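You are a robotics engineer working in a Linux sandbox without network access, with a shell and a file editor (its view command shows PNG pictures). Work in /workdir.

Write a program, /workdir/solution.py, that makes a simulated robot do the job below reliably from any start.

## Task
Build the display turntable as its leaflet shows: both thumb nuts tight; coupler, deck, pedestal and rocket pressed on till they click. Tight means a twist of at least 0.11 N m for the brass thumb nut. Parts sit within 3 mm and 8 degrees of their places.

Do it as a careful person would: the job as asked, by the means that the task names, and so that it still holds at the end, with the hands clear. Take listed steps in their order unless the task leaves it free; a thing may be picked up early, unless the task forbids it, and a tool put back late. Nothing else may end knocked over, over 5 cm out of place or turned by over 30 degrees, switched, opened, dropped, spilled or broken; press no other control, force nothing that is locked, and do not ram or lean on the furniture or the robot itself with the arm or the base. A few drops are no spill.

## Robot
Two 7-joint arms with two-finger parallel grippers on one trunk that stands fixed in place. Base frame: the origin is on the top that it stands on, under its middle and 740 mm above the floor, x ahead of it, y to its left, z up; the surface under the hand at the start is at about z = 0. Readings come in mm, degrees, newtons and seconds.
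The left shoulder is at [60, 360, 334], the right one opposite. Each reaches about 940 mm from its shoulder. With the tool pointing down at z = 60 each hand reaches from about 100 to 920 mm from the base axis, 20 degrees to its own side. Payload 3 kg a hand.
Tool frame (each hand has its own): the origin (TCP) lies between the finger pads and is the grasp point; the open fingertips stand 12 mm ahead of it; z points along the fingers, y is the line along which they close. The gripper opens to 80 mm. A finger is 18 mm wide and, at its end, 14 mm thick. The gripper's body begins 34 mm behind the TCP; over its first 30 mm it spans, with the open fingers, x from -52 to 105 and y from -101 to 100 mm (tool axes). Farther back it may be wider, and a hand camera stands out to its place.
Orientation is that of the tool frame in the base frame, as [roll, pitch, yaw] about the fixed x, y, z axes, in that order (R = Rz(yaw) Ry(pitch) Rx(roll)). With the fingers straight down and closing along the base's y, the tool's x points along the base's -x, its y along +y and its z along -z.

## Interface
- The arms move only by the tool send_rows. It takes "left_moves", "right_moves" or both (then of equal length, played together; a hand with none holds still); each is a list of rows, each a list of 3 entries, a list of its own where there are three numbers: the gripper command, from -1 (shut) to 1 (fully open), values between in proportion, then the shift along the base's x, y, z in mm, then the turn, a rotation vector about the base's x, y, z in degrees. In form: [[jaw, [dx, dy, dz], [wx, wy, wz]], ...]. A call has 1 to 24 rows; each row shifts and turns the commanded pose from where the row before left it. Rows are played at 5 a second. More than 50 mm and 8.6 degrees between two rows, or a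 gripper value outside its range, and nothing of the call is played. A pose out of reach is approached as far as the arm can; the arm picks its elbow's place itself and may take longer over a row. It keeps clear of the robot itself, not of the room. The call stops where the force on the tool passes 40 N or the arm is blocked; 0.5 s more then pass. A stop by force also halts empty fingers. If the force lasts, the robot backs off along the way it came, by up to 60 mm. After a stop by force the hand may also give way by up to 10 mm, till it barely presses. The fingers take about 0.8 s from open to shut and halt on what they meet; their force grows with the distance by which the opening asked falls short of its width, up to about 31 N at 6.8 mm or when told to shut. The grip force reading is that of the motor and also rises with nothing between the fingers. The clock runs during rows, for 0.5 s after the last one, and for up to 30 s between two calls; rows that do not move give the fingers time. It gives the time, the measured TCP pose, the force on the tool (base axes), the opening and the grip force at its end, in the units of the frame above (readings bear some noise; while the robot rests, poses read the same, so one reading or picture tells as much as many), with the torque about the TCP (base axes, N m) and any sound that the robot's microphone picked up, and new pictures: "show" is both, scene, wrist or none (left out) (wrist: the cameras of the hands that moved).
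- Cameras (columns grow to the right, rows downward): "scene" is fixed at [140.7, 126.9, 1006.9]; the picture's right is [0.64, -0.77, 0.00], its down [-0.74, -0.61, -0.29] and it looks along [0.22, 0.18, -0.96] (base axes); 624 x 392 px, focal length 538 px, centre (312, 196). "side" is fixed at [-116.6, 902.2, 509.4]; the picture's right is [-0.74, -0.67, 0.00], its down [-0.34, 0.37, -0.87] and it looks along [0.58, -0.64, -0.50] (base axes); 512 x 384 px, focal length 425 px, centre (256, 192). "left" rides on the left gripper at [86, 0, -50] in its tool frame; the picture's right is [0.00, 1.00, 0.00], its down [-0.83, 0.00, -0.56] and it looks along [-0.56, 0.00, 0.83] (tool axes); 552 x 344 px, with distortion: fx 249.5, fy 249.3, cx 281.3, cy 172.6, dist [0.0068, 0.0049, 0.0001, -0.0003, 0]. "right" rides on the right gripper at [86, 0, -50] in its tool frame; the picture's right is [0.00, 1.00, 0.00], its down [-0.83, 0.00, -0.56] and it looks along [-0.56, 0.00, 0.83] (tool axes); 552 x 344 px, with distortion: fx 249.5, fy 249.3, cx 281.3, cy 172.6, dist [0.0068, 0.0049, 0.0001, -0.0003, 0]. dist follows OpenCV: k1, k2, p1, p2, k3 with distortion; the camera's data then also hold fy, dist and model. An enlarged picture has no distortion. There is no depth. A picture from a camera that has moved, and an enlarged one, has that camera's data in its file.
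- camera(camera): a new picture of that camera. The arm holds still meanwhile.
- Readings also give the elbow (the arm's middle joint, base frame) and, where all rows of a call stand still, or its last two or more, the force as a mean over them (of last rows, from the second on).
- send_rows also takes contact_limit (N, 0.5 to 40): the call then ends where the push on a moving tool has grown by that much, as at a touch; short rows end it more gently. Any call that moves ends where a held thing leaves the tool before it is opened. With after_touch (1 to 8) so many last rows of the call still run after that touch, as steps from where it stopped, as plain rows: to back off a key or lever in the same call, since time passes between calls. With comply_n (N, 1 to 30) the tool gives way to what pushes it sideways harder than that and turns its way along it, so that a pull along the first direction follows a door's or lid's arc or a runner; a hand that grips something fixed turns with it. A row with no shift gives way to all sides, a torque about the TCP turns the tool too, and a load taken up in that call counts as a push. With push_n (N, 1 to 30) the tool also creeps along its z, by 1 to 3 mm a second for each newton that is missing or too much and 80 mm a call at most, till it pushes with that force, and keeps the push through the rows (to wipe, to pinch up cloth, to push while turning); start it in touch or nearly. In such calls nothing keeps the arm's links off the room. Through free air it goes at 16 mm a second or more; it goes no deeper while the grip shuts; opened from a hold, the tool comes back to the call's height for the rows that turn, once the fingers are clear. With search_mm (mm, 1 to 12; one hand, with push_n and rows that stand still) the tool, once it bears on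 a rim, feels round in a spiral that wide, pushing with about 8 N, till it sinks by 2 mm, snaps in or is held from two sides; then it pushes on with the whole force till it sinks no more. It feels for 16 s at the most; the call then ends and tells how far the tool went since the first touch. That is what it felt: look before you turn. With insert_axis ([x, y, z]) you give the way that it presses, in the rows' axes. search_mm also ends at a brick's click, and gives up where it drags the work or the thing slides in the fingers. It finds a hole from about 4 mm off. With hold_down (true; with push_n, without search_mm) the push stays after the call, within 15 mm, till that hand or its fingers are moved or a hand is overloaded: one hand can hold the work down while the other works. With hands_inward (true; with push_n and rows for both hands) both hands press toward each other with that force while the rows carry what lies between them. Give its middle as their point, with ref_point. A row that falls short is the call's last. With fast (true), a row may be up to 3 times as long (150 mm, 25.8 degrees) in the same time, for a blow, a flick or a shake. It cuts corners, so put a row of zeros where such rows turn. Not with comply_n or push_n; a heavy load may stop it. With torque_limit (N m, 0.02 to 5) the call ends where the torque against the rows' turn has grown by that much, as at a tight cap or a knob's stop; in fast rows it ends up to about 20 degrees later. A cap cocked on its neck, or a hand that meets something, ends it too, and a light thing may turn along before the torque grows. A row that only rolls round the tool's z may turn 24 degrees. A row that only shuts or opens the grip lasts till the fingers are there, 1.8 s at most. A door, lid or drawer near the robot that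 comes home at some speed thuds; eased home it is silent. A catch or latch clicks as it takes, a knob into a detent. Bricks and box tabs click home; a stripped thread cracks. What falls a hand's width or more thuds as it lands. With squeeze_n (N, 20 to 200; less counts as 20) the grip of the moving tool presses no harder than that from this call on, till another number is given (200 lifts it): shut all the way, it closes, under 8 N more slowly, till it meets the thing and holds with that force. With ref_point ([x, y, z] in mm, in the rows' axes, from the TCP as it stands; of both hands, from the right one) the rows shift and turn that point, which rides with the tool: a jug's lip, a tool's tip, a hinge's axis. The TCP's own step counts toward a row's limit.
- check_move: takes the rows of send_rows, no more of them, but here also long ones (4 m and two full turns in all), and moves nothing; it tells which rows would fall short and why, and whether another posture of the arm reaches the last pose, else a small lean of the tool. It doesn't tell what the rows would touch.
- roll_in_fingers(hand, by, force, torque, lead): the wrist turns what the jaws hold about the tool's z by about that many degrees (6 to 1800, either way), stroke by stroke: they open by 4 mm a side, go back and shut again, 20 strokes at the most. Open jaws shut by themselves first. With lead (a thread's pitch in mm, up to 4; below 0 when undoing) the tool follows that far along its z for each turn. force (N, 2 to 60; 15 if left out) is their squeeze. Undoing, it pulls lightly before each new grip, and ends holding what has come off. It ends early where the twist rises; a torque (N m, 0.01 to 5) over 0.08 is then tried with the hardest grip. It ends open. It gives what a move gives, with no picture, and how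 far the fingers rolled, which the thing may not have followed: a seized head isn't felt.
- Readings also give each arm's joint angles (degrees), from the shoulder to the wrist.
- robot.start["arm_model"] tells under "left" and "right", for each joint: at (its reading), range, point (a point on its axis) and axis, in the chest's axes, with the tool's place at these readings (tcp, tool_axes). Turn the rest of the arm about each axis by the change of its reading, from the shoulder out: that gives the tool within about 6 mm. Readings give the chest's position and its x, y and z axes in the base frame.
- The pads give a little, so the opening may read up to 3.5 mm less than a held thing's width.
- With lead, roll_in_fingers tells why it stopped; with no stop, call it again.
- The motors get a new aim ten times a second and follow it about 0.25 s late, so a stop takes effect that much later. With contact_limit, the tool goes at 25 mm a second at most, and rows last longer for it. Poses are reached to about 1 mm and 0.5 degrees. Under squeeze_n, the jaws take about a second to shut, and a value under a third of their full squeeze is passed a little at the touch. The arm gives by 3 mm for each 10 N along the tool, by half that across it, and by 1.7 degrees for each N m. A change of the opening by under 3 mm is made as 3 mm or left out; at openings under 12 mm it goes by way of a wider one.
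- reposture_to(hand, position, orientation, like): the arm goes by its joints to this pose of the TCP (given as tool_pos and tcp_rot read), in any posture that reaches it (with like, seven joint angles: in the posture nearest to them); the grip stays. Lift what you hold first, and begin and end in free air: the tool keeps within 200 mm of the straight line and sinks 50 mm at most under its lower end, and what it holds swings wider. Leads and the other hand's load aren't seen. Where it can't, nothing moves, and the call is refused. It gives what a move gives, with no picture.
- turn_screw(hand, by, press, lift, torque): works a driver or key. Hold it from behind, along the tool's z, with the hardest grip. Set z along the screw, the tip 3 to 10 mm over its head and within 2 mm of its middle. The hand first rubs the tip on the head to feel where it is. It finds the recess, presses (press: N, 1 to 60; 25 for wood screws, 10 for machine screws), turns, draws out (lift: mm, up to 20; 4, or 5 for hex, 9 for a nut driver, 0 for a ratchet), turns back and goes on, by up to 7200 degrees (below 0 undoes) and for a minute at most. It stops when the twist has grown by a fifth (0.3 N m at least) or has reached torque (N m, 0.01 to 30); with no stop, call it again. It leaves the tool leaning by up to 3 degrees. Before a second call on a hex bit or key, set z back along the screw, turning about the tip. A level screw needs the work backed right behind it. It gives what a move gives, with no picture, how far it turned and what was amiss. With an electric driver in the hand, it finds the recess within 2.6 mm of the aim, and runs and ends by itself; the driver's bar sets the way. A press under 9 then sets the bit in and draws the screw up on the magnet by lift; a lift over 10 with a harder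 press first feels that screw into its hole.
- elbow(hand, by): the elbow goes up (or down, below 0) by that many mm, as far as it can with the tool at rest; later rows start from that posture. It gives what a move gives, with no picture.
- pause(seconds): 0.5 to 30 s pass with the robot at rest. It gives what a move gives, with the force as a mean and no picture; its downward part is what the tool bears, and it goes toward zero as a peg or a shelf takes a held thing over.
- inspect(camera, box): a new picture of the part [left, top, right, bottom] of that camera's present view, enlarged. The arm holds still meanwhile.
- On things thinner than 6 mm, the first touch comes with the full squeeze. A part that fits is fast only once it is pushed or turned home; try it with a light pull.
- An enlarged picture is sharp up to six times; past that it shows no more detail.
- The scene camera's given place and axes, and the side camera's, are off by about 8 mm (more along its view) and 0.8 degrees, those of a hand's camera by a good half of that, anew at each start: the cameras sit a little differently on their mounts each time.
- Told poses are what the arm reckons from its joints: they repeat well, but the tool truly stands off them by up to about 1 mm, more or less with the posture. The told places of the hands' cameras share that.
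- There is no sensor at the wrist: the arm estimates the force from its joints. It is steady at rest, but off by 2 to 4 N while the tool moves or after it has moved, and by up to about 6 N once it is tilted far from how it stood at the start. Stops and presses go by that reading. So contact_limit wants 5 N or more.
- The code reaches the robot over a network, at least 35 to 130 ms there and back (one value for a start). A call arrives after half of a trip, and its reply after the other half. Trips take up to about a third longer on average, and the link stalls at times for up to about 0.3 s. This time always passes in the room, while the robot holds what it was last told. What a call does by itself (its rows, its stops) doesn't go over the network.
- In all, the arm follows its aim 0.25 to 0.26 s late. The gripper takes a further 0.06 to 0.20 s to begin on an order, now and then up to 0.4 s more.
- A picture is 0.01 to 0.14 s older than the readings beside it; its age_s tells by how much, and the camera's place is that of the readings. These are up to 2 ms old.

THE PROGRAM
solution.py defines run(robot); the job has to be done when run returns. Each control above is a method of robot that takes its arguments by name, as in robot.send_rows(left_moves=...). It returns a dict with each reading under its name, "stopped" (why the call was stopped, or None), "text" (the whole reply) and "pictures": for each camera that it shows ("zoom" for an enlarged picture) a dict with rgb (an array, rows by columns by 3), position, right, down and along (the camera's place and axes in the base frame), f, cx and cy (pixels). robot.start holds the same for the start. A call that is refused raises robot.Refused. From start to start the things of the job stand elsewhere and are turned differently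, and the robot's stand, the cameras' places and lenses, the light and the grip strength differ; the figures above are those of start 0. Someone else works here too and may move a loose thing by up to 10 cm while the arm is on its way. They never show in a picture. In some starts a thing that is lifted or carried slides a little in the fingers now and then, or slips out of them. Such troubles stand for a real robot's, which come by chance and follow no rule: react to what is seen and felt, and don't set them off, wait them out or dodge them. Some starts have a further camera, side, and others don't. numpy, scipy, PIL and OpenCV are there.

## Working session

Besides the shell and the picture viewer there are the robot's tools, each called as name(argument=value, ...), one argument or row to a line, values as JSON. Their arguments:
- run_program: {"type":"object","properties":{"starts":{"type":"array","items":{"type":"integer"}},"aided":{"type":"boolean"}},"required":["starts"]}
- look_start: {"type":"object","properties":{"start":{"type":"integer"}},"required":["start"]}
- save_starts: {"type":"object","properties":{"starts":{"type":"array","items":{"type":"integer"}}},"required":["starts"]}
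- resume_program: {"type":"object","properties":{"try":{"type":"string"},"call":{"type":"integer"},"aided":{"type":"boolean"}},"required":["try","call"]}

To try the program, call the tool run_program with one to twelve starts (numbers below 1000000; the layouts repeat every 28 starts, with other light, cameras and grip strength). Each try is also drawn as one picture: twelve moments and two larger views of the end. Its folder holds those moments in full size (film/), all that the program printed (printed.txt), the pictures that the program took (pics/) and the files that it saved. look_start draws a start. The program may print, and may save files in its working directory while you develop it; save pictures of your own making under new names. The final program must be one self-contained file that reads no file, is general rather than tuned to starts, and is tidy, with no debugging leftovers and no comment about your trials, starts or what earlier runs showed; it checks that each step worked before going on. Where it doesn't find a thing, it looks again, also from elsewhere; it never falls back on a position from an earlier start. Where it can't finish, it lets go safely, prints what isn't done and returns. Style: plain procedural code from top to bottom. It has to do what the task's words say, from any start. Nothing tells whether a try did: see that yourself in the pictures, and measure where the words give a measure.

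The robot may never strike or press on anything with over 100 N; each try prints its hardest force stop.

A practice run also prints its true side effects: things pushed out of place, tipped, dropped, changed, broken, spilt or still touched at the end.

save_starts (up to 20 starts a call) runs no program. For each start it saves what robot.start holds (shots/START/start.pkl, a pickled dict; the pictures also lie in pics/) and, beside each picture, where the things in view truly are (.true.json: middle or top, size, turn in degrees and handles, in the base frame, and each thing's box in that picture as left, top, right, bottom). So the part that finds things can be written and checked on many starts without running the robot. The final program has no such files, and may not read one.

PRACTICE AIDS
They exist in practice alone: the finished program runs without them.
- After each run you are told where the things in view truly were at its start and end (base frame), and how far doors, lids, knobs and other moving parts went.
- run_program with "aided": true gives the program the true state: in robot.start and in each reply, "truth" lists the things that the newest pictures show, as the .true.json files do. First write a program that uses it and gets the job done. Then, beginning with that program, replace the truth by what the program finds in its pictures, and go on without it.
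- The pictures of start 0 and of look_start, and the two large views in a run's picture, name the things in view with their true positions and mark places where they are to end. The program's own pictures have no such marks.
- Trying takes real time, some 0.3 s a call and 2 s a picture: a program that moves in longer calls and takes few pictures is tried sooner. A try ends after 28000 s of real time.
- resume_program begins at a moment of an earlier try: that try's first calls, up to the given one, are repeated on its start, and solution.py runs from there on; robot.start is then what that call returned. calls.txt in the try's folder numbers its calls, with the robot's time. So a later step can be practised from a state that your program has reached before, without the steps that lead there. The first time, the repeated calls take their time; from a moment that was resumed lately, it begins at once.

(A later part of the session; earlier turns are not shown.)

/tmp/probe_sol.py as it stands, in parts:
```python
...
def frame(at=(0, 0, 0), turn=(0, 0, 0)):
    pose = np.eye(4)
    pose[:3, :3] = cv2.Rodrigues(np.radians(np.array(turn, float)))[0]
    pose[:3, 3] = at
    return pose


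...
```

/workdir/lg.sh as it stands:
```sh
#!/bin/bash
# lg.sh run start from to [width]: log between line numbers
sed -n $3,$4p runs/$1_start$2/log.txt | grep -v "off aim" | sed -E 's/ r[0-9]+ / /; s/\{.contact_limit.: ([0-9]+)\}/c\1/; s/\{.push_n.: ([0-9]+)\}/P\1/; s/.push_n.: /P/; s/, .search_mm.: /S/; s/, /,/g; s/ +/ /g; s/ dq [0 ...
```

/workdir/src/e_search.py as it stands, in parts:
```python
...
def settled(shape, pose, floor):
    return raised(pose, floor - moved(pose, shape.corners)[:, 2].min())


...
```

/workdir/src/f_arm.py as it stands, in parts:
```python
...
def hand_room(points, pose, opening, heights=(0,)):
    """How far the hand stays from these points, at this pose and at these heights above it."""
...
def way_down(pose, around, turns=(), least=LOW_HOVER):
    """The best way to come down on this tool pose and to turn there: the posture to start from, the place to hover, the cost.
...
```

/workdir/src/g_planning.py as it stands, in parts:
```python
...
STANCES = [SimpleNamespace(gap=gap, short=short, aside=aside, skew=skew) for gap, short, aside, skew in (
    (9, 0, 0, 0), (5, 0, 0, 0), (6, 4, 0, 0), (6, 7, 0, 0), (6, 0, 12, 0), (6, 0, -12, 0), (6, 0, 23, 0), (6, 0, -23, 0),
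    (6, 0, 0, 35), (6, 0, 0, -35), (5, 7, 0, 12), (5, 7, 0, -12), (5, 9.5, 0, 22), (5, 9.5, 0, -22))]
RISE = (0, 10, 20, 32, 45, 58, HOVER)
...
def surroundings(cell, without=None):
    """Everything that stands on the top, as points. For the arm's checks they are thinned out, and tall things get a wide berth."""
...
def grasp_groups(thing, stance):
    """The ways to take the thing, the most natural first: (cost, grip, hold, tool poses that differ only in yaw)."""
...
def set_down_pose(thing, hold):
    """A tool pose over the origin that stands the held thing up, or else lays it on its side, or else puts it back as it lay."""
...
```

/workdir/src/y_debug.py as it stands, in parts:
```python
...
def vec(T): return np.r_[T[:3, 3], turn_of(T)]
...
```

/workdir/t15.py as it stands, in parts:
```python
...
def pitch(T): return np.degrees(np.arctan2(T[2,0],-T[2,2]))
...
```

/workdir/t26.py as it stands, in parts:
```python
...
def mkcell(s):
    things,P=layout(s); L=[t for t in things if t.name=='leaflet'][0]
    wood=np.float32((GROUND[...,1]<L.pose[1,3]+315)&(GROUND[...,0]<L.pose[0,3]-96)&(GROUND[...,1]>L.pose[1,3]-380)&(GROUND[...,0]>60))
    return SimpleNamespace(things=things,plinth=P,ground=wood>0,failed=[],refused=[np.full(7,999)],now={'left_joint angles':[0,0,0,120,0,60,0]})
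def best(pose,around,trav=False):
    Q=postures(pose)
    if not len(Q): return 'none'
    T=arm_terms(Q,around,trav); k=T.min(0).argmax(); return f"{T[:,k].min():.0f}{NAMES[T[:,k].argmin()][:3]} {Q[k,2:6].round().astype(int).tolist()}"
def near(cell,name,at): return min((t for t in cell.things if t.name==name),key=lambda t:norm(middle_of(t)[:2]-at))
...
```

```bash
cd /workdir && n=$(grep -n "(100, 55), (186" runs/043_start133/log.txt | head -1 | cut -d: -f1); ./lg.sh 043 133 $((n-9)) $((n+6)) 190; echo; ./lg.sh 043 127 36 50; echo ...; ./lg.sh 043 127 238 258; echo; ./lg.sh 043 131 262 290
```

```text
track [339.03 169.14 -0.37 0. 0. -90.78] 0.79 T[339.0,170.0,28.0] y-91.0 t0 d0.4 N[(125,55),(179,55)]
 #382 t631.0 roll0{'by': 18} [307.3,155.6,62.8] [D,0.0,-126.0] F[-0.7,0.8,0.8] w27.9 fingers rolled: 18.0; strokes: 1
 #383 t632.1 send3 [307.1,155.6,64.2] [D,0.1,-108.2] F[-2.2,1.5,0.7] w24.0 
track [339.01 169.32 -0.14 0. 0. -90.81] 0.79 T[339.0,170.0,28.0] y-91.0 t0 d0.9 N[(107,55),(179,55)]
 #386 t638.8 roll0{'by': 18} [306.9,155.7,64.2] [D,0.1,-126.1] F[-2.0,1.5,0.1] w27.9 fingers rolled: 18.0; strokes: 1
 #387 t640.0 send3 [307.9,155.7,63.7] [D,-0.2,-107.8] F[0.3,1.5,1.1] w24.0 
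track [338.68 169.21 -0.06 0. 0. -90.95] 0.75 T[339.0,170.0,28.0] y-91.0 t0 d0.7 N[(100,55),(186,55)]
 #390 t646.6 roll0{'by': 18} [306.9,155.8,63.6] [D,-0.2,-125.8] F[0.2,1.3,0.8] w28.2 fingers rolled: 18.0; strokes: 1
 #391 t647.8 send3 [306.9,155.9,63.3] [D,-0.1,-108.2] F[-1.1,2.4,0.0] w24.3 
track [338.64 169.26 -0.19 0. 0. -90.97] 0.76 T[339.0,170.0,28.0] y-91.0 t0 d0.9 N[(83,55),(186,55)]
 #394 t662.1 roll0{'by': 18} [307.3,156.3,64.2] [D,0.0,-114.9] F[0.4,2.2,1.2] w27.9 fingers rolled: 1.0; strokes: 2; stopped: the twist at the wrist rose to the torque asked for
 #395 t663.4 send1 [307.2,156.3,64.1] [D,0.0,-108.3] F[0.1,2.4,0.8] w24.0 

plan (48,True,([357.8 , 22.43, 19. , 46.59,173.87, -0. ]),([48., -1., 1.,147., 0., 35., 19.])) spacer [357.8 22.43 9.75] lean 0 yaw 0 sure 0.68 
 #34 t69.8 repo0 [357.9,22.1,175.0] [D,-0.2,150.0] F[-0.1,0.2,0.0] w50.2 
 #35 t71.1 send3 [358.0,22.2,88.8] [D,-0.2,150.1] F[0.1,0.5,-1.3] w50.2 
 #36 t72.3 send1 [357.8,22.3,88.9] [D,-0.2,150.1] F[0.2,0.4,-1.4] w80.2 
close 0.91 spacer [357.19 23.18 9.75] lean 0 yaw -0 sure 0.83 T[358.0,23.0,10.0] y-157.0 t0 d0.8
 #40 t77.0 send1 [357.8,22.3,88.9] [D,-0.2,150.1] F[0.3,0.4,-1.4] w21.3 
 #41 t78.2 send2 [357.4,23.4,59.0] [D,-0.2,150.1] F[-0.1,-0.8,-0.1] w21.3 
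 #42 t80.7 send9c9 [357.5,23.3,19.3] [D,-0.2,150.1] F[-1.0,0.7,-0.1] w21.3 
 #43 t81.9 send1 [357.5,23.3,19.3] [D,-0.2,150.1] F[-1.0,0.7,-0.3] w0.0 
 #44 t83.2 send1 [357.5,23.3,19.3] [D,-0.2,150.1] F[-0.9,0.6,-0.4] w20.9 
TROUBLE the fingers have not closed on the spacer as they should
===== spacer False 83.2
...
 #171 t256.6 send1 [276.8,117.5,111.7] [D,-4.6,-174.7] F[-0.3,0.4,-1.4] w79.4 
track [232.65 112.42 -0.44 0. 0. 5.15] 0.85 T[233.0,112.0,28.0] y5.0 t0 d0.8 N[]
seen motor [-0.54 0.01 2.76 -0. 0. -0.07] [0.67,0.67,0.67,0.34,0.32] T[259.0,115.0,46] y5.0 t1 d1.5
===== nut False 257.9
 #175 t260.0 send4 [275.9,117.2,175.1] [D,-5.0,-174.7] F[-1.2,0.0,-0.4] w79.4 
plan (217,False,([161.36, 253.28, 19.68, -0. ,-140. , -0. ]),([-43.,-48., 79.,156., 52., 95.,-11.])) nut [159.11 265.28 6.35] lean 0 yaw -0 sure 0.82 
 #176 t293.6 repo0 [233.8,177.0,164.8] [D,-39.9,-179.9] F[-1.7,-0.5,0.9] w79.4 
 #177 t295.3 send5 [163.8,250.7,92.4] [D,-39.9,-180.0] F[-1.8,-0.4,0.1] w79.4 OOR: row 5 (row 5: the arm would meet the robot's body; short by 4.0 mm and 0.0 degrees)
TROUBLE the hand can't get over its goal
===== nut False 295.3
 #178 t297.4 send7 [233.5,176.8,164.9] [D,-39.9,-179.9] F[-1.8,-0.5,-1.0] w79.4 
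plan (326,False,([161.36, 253.28, 19.68, -0. ,-140. , -0. ]),([-43.,-48., 79.,156., 52., 95.,-11.])) nut [159.11 265.28 6.35] lean 0 yaw -0 sure 0.82 
 #179 t328.2 repo0 [233.4,177.0,164.7] [D,-39.9,-180.0] F[-1.6,-0.4,-1.0] w79.4 
 #180 t329.9 send5 [163.7,251.1,91.6] [D,-40.0,-180.0] F[-1.2,0.0,0.1] w79.4 OOR: row 5 (row 5: the arm would meet the robot's body; short by 4.0 mm and 0.0 degrees)
TROUBLE the hand can't get over its goal
===== nut False 329.9

track [340.5 370.26 -0.23 0. -0. -90.19] 0.81 T[340.0,370.0,28.0] y-90.0 t0 d0.3 N[(150,59)]
seen nut [-0.06 0.01 0.04 -0. 0. -0. ] [0.74,0.73,0.26] T[372.0,356.0,59.0] y60.0 t0 d0.1
===== nut False 272.2
 #194 t273.5 send2 [371.1,357.2,174.9] [D,0.0,179.9] F[-0.3,-1.7,-0.1] w79.9 
plan (175,False,([192.84, 288.65, 19.25, -88.58,-103.71, -41.31]),([47., -5., -0.,156.,-27., 76.,-17.])) nut [191.32 298.21 6.35] lean 0 yaw 0 sure 0.75 
 #195 t299.6 repo0 [285.9,239.4,164.6] [D,-49.9,99.0] F[0.7,-1.1,0.9] w79.9 
 #196 t301.3 send5 [196.7,287.1,91.5] [D,-50.1,99.1] F[0.7,-1.3,2.1] w79.9 OOR: row 5 (row 5: the arm would meet the robot's body; short by 5.0 mm and 0.0 degrees)
TROUBLE the hand can't get over its goal
===== nut False 301.3
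 #197 t303.3 send7 [286.4,238.3,165.8] [D,-49.9,98.6] F[-0.4,-1.1,1.1] w79.9 
plan (177,False,([194.16, 292.64, 19.68, -74.99,-122.37, -27.29]),([147., 59.,-92.,162., 38., 77.,-61.])) nut [191.32 298.21 6.35] lean 0 yaw 0 sure 0.75 
 #198 t329.5 repo0 [154.4,261.4,150.3] [-122.8,-51.4,66.5] F[0.3,-0.1,1] w79.9 
 #199 t331.5 repo0 [257.0,261.1,144.9] [D,-40.0,117.0] F[0.5,-0.1,1.1] w79.9 
 #200 t333.4 send3 [193.9,292.5,89.7] [D,-40.2,117.0] F[1.0,-0.9,1.4] w79.9 
close 0.57 nut [191.33 298.1 6.35] lean 0 yaw -0 sure 0.52 T[192.0,298.0,7.0] y1.0 t0 d0.7
 #204 t337.2 send1 [194.0,292.6,89.7] [D,-40.2,117.0] F[1.0,-0.8,1.4] w24.2 
 #205 t338.2 send2 [194.1,291.9,59.2] [D,-40.3,117.0] F[-0.2,-0.2,1.5] w24.2 
 #206 t340.5 send9c9 [194.2,292.4,19.4] [D,-40.2,117.0] F[0.3,-1.2,2.1] w24.2 
 #207 t341.7 send1 [194.2,292.4,19.5] [D,-40.2,117.0] F[0.2,-1.3,2.0] w0.0 
 #208 t342.7 send1 [194.2,292.4,19.5] [D,-40.2,117.0] F[0.4,-1.3,2.0] w24.0 
TROUBLE the fingers have not closed on the nut as they should
===== nut False 342.7
 #209 t343.9 send3 [194.2,292.0,35.9] [D,-40.1,116.9] F[0.2,-0.4,0.5] w24.0 
```

```bash
cd /workdir; grep -v "^  #\|off aim" runs/043_start132/log.txt | awk '/===== nut/{k++} k>=2' | head -42 | sed -E 's/ +/ /g; s/array//g; s/np.float64//g' | cut -c1-190
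```

```text
===== nut False 227.0
plan (270, False, ([ 382.89, 290.08, 14.51, -123.62, -125.77, -5.4 ]), ([ 14., -20., -0., 167., -9., 35., -69.])) nut [382.78 296.54 9.02] lean 90 yaw -89 sure 0.36 
close 0.75 nut [382.67 294.98 9.02] lean 90 yaw -84 sure 0.73 T[383.0, 295.0, 9.0] y-175.0 t90 d0.3
hold nut [-0.85 -0.12 1.08 0.04 -1.39 -0.62] 0.67
set down [ 485.73 304.19 15.68 -0. -173.61 -0. ] [ 5. -2. 3. 146. 1. 42. 6.] False
plan (261, False, ([485.32, 303.89, 14.52, 0.6 , 180. , -0. ]), ([ 8., -4., -0., 150., -0., 34., 7.])) nut [479.17 303.93 9.02] lean 90 yaw -0 sure 0.75 
close 0.80 nut [479.03 303.84 9.02] lean 90 yaw 0 sure 0.78 T[479.0, 305.0, 9.0] y-91.0 t90 d1.2
hold nut [-0.96 -0.18 1.02 0.03 -1.04 -1.1 ] 0.7
set down [ 481.21 300.3 15.56 -0. -178.96 -0. ] [ 9. -4. -1. 150. 0. 35. 8.] False
plan (261, False, ([480.99, 299.54, 14.52, -1.99, 179.99, 0. ]), ([ 6., -5., 2., 151., 0., 34., 9.])) nut [474.84 299.4 9.02] lean 90 yaw 1 sure 0.80 
close 0.78 nut [474.94 299.33 9.02] lean 90 yaw 1 sure 0.76 T[475.0, 301.0, 9.0] y-90.0 t90 d1.7
hold nut [-0.64 -0.14 1.02 0.02 -1.35 -1.15] 0.68
set down [ 481.53 300.27 15.56 -0. -178.65 -0. ] [ 9. -4. -1. 150. 0. 36. 8.] False
plan (261, False, ([480.93, 299.61, 14.52, -1.67, 179.99, 0. ]), ([ 6., -5., 3., 151., 0., 34., 9.])) nut [474.79 299.5 9.02] lean 90 yaw 1 sure 0.78 
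close 0.76 nut [474.62 299.64 9.02] lean 90 yaw 1 sure 0.75 T[474.0, 301.0, 9.0] y-90.0 t90 d1.5
hold nut [-1.01 -0.17 1.03 0.04 -1.25 -1.14] 0.67
set down [ 481.16 300.29 15.58 -0. -178.75 -0. ] [ 9. -4. -1. 150. 0. 35. 8.] False
new post [584.51 446.64 10. ] lean 90 yaw 49 sure 0.22 T[561.0, 428.0, 21.0] y-45.0 t0 d30.0
TROUBLE there is no grasp that brings the nut to its seat
===== nut False 505.2
plan (275, False, ([ 481.58, 299.77, 16.4 , 0.28, -165. , 0.04]), ([ 11., 2., -3., 140., 3., 53., 6.])) nut [474.53 299.75 9.02] lean 90 yaw 0 sure 0.77 
close 0.75 nut [474.67 300.01 9.02] lean 90 yaw 1 sure 0.73 T[474.0, 301.0, 9.0] y-90.0 t90 d1.2
hold nut [-0.04 -0.16 0.82 0.08 -0.95 -0.42] 0.67
set down [ 483.24 300.21 17.2 -0. -164.05 -0. ] [ 10. 2. -3. 139. 3. 54. 6.] False
lost post [583.59 447.87 10. ] lean 90 yaw 49 sure 0.15 T[561.0, 428.0, 21.0] y-45.0 t0 d30.1
new post [576.18 446.28 10. ] lean 90 yaw 61 sure 0.24 T[561.0, 428.0, 21.0] y-45.0 t0 d23.8
plan (274, False, ([ 482.96, 300.08, 16.4 , 2.18, -164.99, 0.29]), ([ 4., 2., 4., 140., 3., 53., 7.])) nut [475.9 299.89 9.02] lean 90 yaw 2 sure 0.68 
close 0.76 nut [475.54 299.91 9.02] lean 90 yaw 1 sure 0.74 T[476.0, 301.0, 9.0] y-90.0 t90 d1.2
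hold nut [-0.53 -0.18 0.68 0.11 -0.87 -0.66] 0.7
set down [ 482.74 300.25 17.2 -0. -164.13 -0. ] [ 10. 2. -3. 139. 3. 54. 6.] False
plan (273, False, ([ 482.84, 300.5 , 16.4 , -1.11, -165. , -0.15]), ([ 10., 2., -2., 140., 2., 53., 5.])) nut [475.79 300.59 9.02] lean 90 yaw -1 sure 0.69 
close 0.74 nut [475.51 300.59 9.02] lean 90 yaw 1 sure 0.73 T[475.0, 302.0, 9.0] y-90.0 t90 d1.5
hold nut [-0.3 -0.16 0.76 0.13 -1.04 -0.76] 0.72
set down [ 482.98 300.24 17.21 -0. -163.96 -0. ] [ 10. 2. -3. 139. 3. 55. 6.] False
plan (274, False, ([ 482.7 , 300.03, 16.4 , -0.61, -165. , -0.08]), ([ 10., 2., -3., 140., 2., 53., 5.])) nut [475.64 300.08 9.02] lean 90 yaw -0 sure 0.66 
close 0.71 nut [475.25 300.02 9.02] lean 90 yaw 1 sure 0.69 T[475.0, 301.0, 9.0] y-90.0 t90 d1.0
hold nut [-0.49 -0.16 0.56 0.11 -1.23 -0.66] 0.7
set down [ 482.74 300.24 17.07 -0. -163.77 -0. ] [ 10. 2. -3. 139. 3. 55. 6.] False
TROUBLE there is no grasp that brings the nut to its seat
===== nut False 791.4
plan (283, False, ([ 481.38, 299.51, 16.47, -179.31, -0.12, -15.69]), ([ 8., -7., -0., 158., -4., 20., -168.])) nut [475.84 299.51 9.02] lean 90 yaw 0 sure 0.68 
close 0.86 nut [476.75 299.85 9.02] lean 90 yaw 0 sure 0.73 T[476.0, 300.0, 9.0] y-91.0 t90 d0.8
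```

```bash
cd /workdir && export OMP_NUM_THREADS=1 OPENBLAS_NUM_THREADS=1; cat > t30.py <<'EOF'
from t26 import *
cell=mkcell(20); t=near(cell,'nut',(383,295)); cell.things=[o for o in cell.things if o.name not in ('spacer','motor') and (o is t or o.name!='nut')]
t.pose=settled(t.shape,frame((469,300,0))@frame(turn=(0,90,0)),0); A=surroundings(cell,t)
for cost,place,hold,poses in grasp_groups(t,STANCES[0]):
    st=set_down_pose(t,hold)
    if st and st.cost<250:
        pose=poses[0]; w=way_down(pose,A)
        print(cost,place.width,round(pitch(pose)),vec(pose)[:3],'down',round(pitch(st.pose)),st.cost,'room',round(hand_room(A.points,pose,place.opening,RISE),1),best(pose,A),w and round(w.cost))
EOF
python t30.py | head -20;  grep -v "^  #\|off aim" runs/040_start123/log.txt | awk '/===== nut/{k++} k>=2' | grep -v "^track\|^lost\|^new\|^stock"| head -14 | sed -E 's/ +/ /g; s/array//g; s/np.float64//g' | cut -c1-170
```

```text
28 18 -20 [482.7  300.    16.31] down 52 35.0 room 0.0 2obs [-42, 133, 40, 47] 49
31.0 18 -20 [482.7  300.    17.81] down 52 35.0 room 0.0 3obs [-48, 132, 46, 51] 41
31 18 -15 [485.41 300.    16.4 ] down 55 40.0 room 0.0 20obs [33, 137, -28, 35] 7
32 18 -20 [484.2  300.    16.31] down 52 35.0 room 0.0 1obs [-15, 134, 16, 40] 67
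33 18 -15 [483.91 300.    19.4 ] down 55 40.0 room 0.0 22obs [44, 136, -40, 40] 7
34 18 -20 [482.7  300.    19.31] down 52 35.0 room 0.0 4obs [63, 130, -61, 63] 32
34.0 18 -15 [485.41 300.    17.9 ] down 55 40.0 room 0.0 20obs [-2, 138, 6, 32] 7
35.0 18 -20 [484.2  300.    17.81] down 52 35.0 room 0.0 2obs [42, 133, -35, 45] 58
35 18 -15 [486.91 300.    16.4 ] down 55 40.0 room 0.0 18obs [-127, 134, -53, 47] 7
36.0 18 -25 [482.98 300.    17.69] down 52 25.0 room 0.0 -17obs [7, 131, -1, 45] None
36 18 -20 [485.7  300.    16.31] down 55 30.0 room 0.0 -0obs [-22, 134, 22, 41] None
37 18 -15 [485.41 300.    19.4 ] down 55 40.0 room 0.0 21obs [-21, 138, 22, 34] 7
38 18 -20 [484.2  300.    19.31] down 52 35.0 room 0.0 2obs [6, 135, 0, 39] 50
38.0 18 -15 [486.91 300.    17.9 ] down 55 40.0 room 0.0 19obs [38, 136, -34, 37] 7
39 18 -25 [482.98 300.    19.19] down 52 25.0 room 0.0 -16obs [-152, 131, -17, 47] None
39.0 18 -20 [485.7  300.    17.81] down 55 30.0 room 0.0 0obs [-117, 130, -61, 64] 76
40.0 18 -25 [484.48 300.    17.69] down 52 25.0 room 0.0 -18obs [-146, 130, -23, 49] None
40 18 -20 [487.2  300.    16.31] down 55 30.0 room 0.0 -2obs [-155, 134, -17, 40] None
41 18 -15 [486.91 300.    19.4 ] down 55 40.0 room 0.0 20obs [-115, 132, -68, 63] 7
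42 18 -20 [485.7  300.    19.31] down 55 30.0 room 0.0 1obs [63, 130, -61, 64] 67
===== nut False 378.4
plan (95, False, ([557.87, 448.94, 16.4 , 173.56, 29.38, -22.85]), ([ -13., 13., 2., 124., 2., 58., -173.])) nut [548.37 445.63 9.02] lean 90 yaw 19 sure 0.51 
close 0.45 nut [549.98 446.29 9.02] lean 90 yaw 17 sure 0.41 T[550.0, 446.0, 7.0] y136.0 t0 d0.3
TROUBLE the arm has stopped short
===== nut False 397.4
plinth [ 262.07 165.52 -0.42 -0. 0. -179.44] [0.71, 0.86, 0.7, 0.66] T[262.0, 165.0, 28.0] y-180.0 t0 d0.5
leaflets [([630.39, 116.51, 0. , -0. , -0. , -90.4 ])]
plan (145, False, ([533.14, 451.36, 16.4 , -43.37, 159.64, 5.71]), ([-14., 1., 2., 150., -17., 16., 35.])) nut [549.18 446.86 9.02] lean 90 yaw -150 sure 0.67 
close 0.45 nut [549.24 445.62 9.02] lean 90 yaw -151 sure 0.41 T[550.0, 446.0, 7.0] y136.0 t0 d0.9
plinth [ 261.87 165.47 -0.34 -0. -0. -179.51] [0.72, 0.87, 0.71, 0.67] T[262.0, 165.0, 28.0] y-180.0 t0 d0.5
leaflets [([630.02, 114.06, 0. , 0. , 0. , -90.48])]
plan (76, False, ([541.78, 446.12, 16.31, 0.3 , 160. , -0.05]), ([ -9., 2., 2., 151., 20., 8., -28.])) nut [549.13 446.09 9.02] lean 90 yaw -180 sure 0.59 
close 0.41 nut [548.22 445.77 9.02] lean 90 yaw -180 sure 0.37 T[550.0, 446.0, 7.0] y136.0 t0 d1.8
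plinth [ 261.96 165.47 -0.5 0. -0. -179.48] [0.72, 0.87, 0.71, 0.67] T[262.0, 165.0, 28.0] y-180.0 t0 d0.5
```

```bash
cd /workdir && grep -v "^  #\|off aim" runs/043_start126/log.txt | awk '/===== nut/{k++} k>=1' | grep -v "^track\|^lost\|^new\|^stock\|^leaf\|^plinth"| head -34 | sed -E 's/ +/ /g; s/array//g; s/np.float64//g; s/\(\[[^]]*\]\)\) //' | cut -c1-150; ./lg.sh 043 126 196 205 150;  ./lg.sh 043 126 680 689 230
```

```text
===== nut False 198.3
plan (13, True, ([454.21, 199.73, 16. , -23.49, 178.46, 0. ]), nut [454.21 199.73 6.35] lean 0 yaw 0 sure 0.83 
close 0.67 nut [454.19 199.62 6.35] lean 0 yaw 0 sure 0.65 T[455.0, 200.0, 7.0] y62.0 t0 d0.9
mount [323.49 104.82 67.82 21.11 178.76 -0. ] [ 43. -14. 1. 162. 0. 33. 30.] 5
TROUBLE the nut has slipped out of the fingers
===== nut False 219.4
plan (305, False, ([462.09, 187.65, 17.69, 43.22, 149.58, -9.58]), nut [458.14 190.14 9.02] lean 90 yaw -32 sure 0.71 
close 0.55 nut [458.34 190.05 9.02] lean 90 yaw -32 sure 0.53 T[459.0, 190.0, 9.0] y56.0 t90 d0.7
hold nut [-1.28 0.07 1.98 -0.05 -2.75 0.02] 0.51
set down [430.47 238.82 19.05 32.87 154.65 -6.46] [ 35. 3. -3. 154. 105. -3. -97.] False
plan (109, False, ([322.4 , 315.72, 16.31, 0.2 , 160. , -0.03]), nut [329.75 315.71 9.02] lean 90 yaw -180 sure 0.47 
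close 0.61 nut [329. 315.56 9.02] lean 90 yaw -181 sure 0.59 T[330.0, 316.0, 9.0] y90.0 t90 d1.1
hold nut [-0.49 0.05 1.9 -0.02 0.77 0.29] 0.61
set down [427.41 369.9 18.63 102.12 -91.95 49.51] [-17. -3. -4. 153. 57. 64. 32.] True
refused [ -17. -20. 22. 162. -160. -17. -194.] [-17. -3. -4. 153. 57. 64. 32.] 4 reposture_to was refused: it found no way there; nothing moved
refused [ -17. -20. 22. 162. -160. -17. -194.] [-17. -11. 9. 157. -52. 24. -81.] 3 reposture_to was refused: it found no way there; nothing moved
refused [ -17. -20. 22. 162. -160. -17. -194.] [ -17. -15. 15. 160. -106. 3. -137.] 2 reposture_to was refused: it found no way there; nothing moved
TROUBLE the nut has slipped out of the fingers
===== nut False 383.1
plan (258, False, ([432.67, 240.76, 14.52, 36.29, 176.3 , -0. ]), nut [427.02 243.18 9.02] lean 90 yaw -23 sure 0.63 
close 0.62 nut [426.75 243.52 9.02] lean 90 yaw -24 sure 0.60 T[428.0, 244.0, 9.0] y66.0 t90 d1.3
hold nut [-1.05 0.02 2.25 0. -1.57 0.01] 0.67
set down [ 436.71 233.88 16.8 -37.1 -174.56 -0.51] [ 19. -9. -0. 155. -0. 35. -5.] False
plan (254, False, ([435.75, 234.36, 14.52, 36.92, 176.17, -0. ]), nut [430.12 236.83 9.02] lean 90 yaw -24 sure 0.71 
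close 0.59 nut [430.36 237.06 9.02] lean 90 yaw -24 sure 0.57 T[431.0, 237.0, 9.0] y66.0 t90 d0.6
hold nut [-1.11 0. 2.23 0.01 -1.59 0.11] 0.68
set down [ 436.65 233.91 16.78 -37.1 -174.55 -0.51] [ 19. -9. -0. 155. -0. 35. -5.] False
plan (254, False, ([436.01, 234.25, 14.52, 36.28, 176.31, -0. ]), nut [430.36 236.67 9.02] lean 90 yaw -23 sure 0.69 
close 0.60 nut [430.1 236.75 9.02] lean 90 yaw -24 sure 0.58 T[431.0, 237.0, 9.0] y66.0 t90 d0.9
hold nut [-1.05 0.02 2.27 0. -1.6 0.11] 0.69
set down [ 436.7 233.87 16.82 -37.1 -174.53 -0.52] [ 19. -9. -0. 155. -0. 35. -5.] False
plan (254, False, ([436.12, 234. , 14.52, 36.5 , 176.26, -0. ]), nut [430.48 236.44 9.02] lean 90 yaw -23 sure 0.72 
close 0.61 nut [430.37 236.75 9.02] lean 90 yaw -24 sure 0.59 T[432.0, 237.0, 9.0] y66.0 t90 d1.7
hold nut [-0.84 0.05 1.29 -0.02 -1.84 -0.09] 0.61
 #147 t213.4 send1 [454.2,199.3,16.2] [D,0.1,-164.8] F[0.4,-0.1,3.0] w16.8 
 #148 t214.7 send3 [454.2,199.5,31.8] [D,0.1,-164.8] F[-0.4,-0.8,-2.1] w16.8 
 #149 t215.9 send3 [453.7,199.7,86.1] [D,0.0,-164.9] F[-0.7,-0.4,0.3] w16.8 
 #150 t217.5 send5 [454.0,199.7,175.6] [D,0.1,-164.8] F[-1.7,-0.2,-0.9] w16.8 
mount [323.49 104.82 67.82 21.11 178.76 -0. ] [43. -14. 1. 162. 0. 33. 30.] 5
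 #151 t219.4 repo0 [385.6,138.3,176.5] [D,0.2,178.9] F[0.0,2.1,0.4] w0.0 dq 11 dp [62.11 33.48 1.5 ] heard: thud; stopped the held thing left the tool
TROUBLE the nut has slipped out of the fingers
new post [472.81 125.76 20.51] lean 0 yaw -226 sure 0.47 T[474.0,127.0,21.0] y-47.0 t0 d1.7
new post [322.15 243.21 20.51] lean 0 yaw -206 sure 0.47 T[323.0,244.0,21.0] y-25.0 t0 d1.2
new nut [481.2 351.32 9.02] lean 90 yaw -179 sure 0.46 T[481.0,352.0,7.0] y5.0 t180 d0.7
new nut [434.8 237.4 9.02] lean 90 yaw -103 sure 0.45 T[436.0,235.0,7.0] y23.0 t180 d2.7
new post [395.3 297.71 20.51] lean 0 yaw 8 sure 0.43 T[396.0,299.0,21.0] y-171.0 t0 d1.5
new post [130.21 215.92 20.51] lean 0 yaw 60 sure 0.37 T[131.0,216.0,21.0] y61.0 t0 d0.8
stock ['coupler:0.54','deck:0.64','leaflet:1.00','nut:0.45','nut:0.46','pedestal:0.53','plinth:1.00','post:0.37','post:0.43','post:0.47','post:0.47','rack:0.61','rocket:0.68']
plan (158,False,([421.18, 231.77, 19.4 ,-104.38, 131.27, 13.74]),([132., 39.,-99.,155., 36., 43., 76.])) nut [434.8 237.4 9.02] lean 90 yaw -103 sure 0.45 
 #535 t1136.3 repo0 [270.2,149.7,89.8] [163.3,-20.7,-140.1] F[-3.3,2.0,5] w79.2 dq 34 dp [-81.04 -56.47 2]  stopped the force on the tool passed its limit at 73 N (the readings are from after the stop)
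TROUBLE the arm has stopped short
```

```bash
cd /workdir; ls; wc -l src/*
```

```text
__pycache__
build.sh
crops.py
dev.py
e1.py
e10.py
e11.py
e12.py
e13.py
e14.py
e15.py
e16.py
e17.py
e2.py
e3.py
e4.py
e5.py
e6.py
e7.py
e8.py
e9.py
ed.py
explib.py
fix009.pkl
fix031.pkl
ik.py
kin.py
kin2.py
lg.sh
lint.py
mkp2.py
mkx.sh
models.py
mont.py
o1.txt
o2.txt
p1.py
p2.py
p3.py
p4.py
p5.py
p6.py
parts.py
pics
probe1.py
runs
shapefit.py
shot.sh
shots
sl.sh
solution.py
src
src_bak1
src_bak2
src_bak3
src_bak4
st.sh
start0
summ.py
t1.py
t10.py
t11.py
t12.py
t13.py
t14.py
t15.py
t16.py
t17.py
t18.py
t19.py
t2.py
t20.py
t21.py
t22.py
t23.py
t24.py
t25.py
t26.py
t27.py
t28.py
t29.py
t3.py
t30.py
t31.py
t4.py
t5.py
t6.py
t7.py
t8.py
t9.py
v
vcore.py
xl.py
   69 src/a_geometry.py
  126 src/b_shapes.py
   94 src/c_vision.py
   57 src/d_parts.py
  234 src/e_search.py
  202 src/f_arm.py
  214 src/g_planning.py
  128 src/h_motion.py
  259 src/i_looking.py
  342 src/j_handling.py
   38 src/y_debug.py
 1763 total
```

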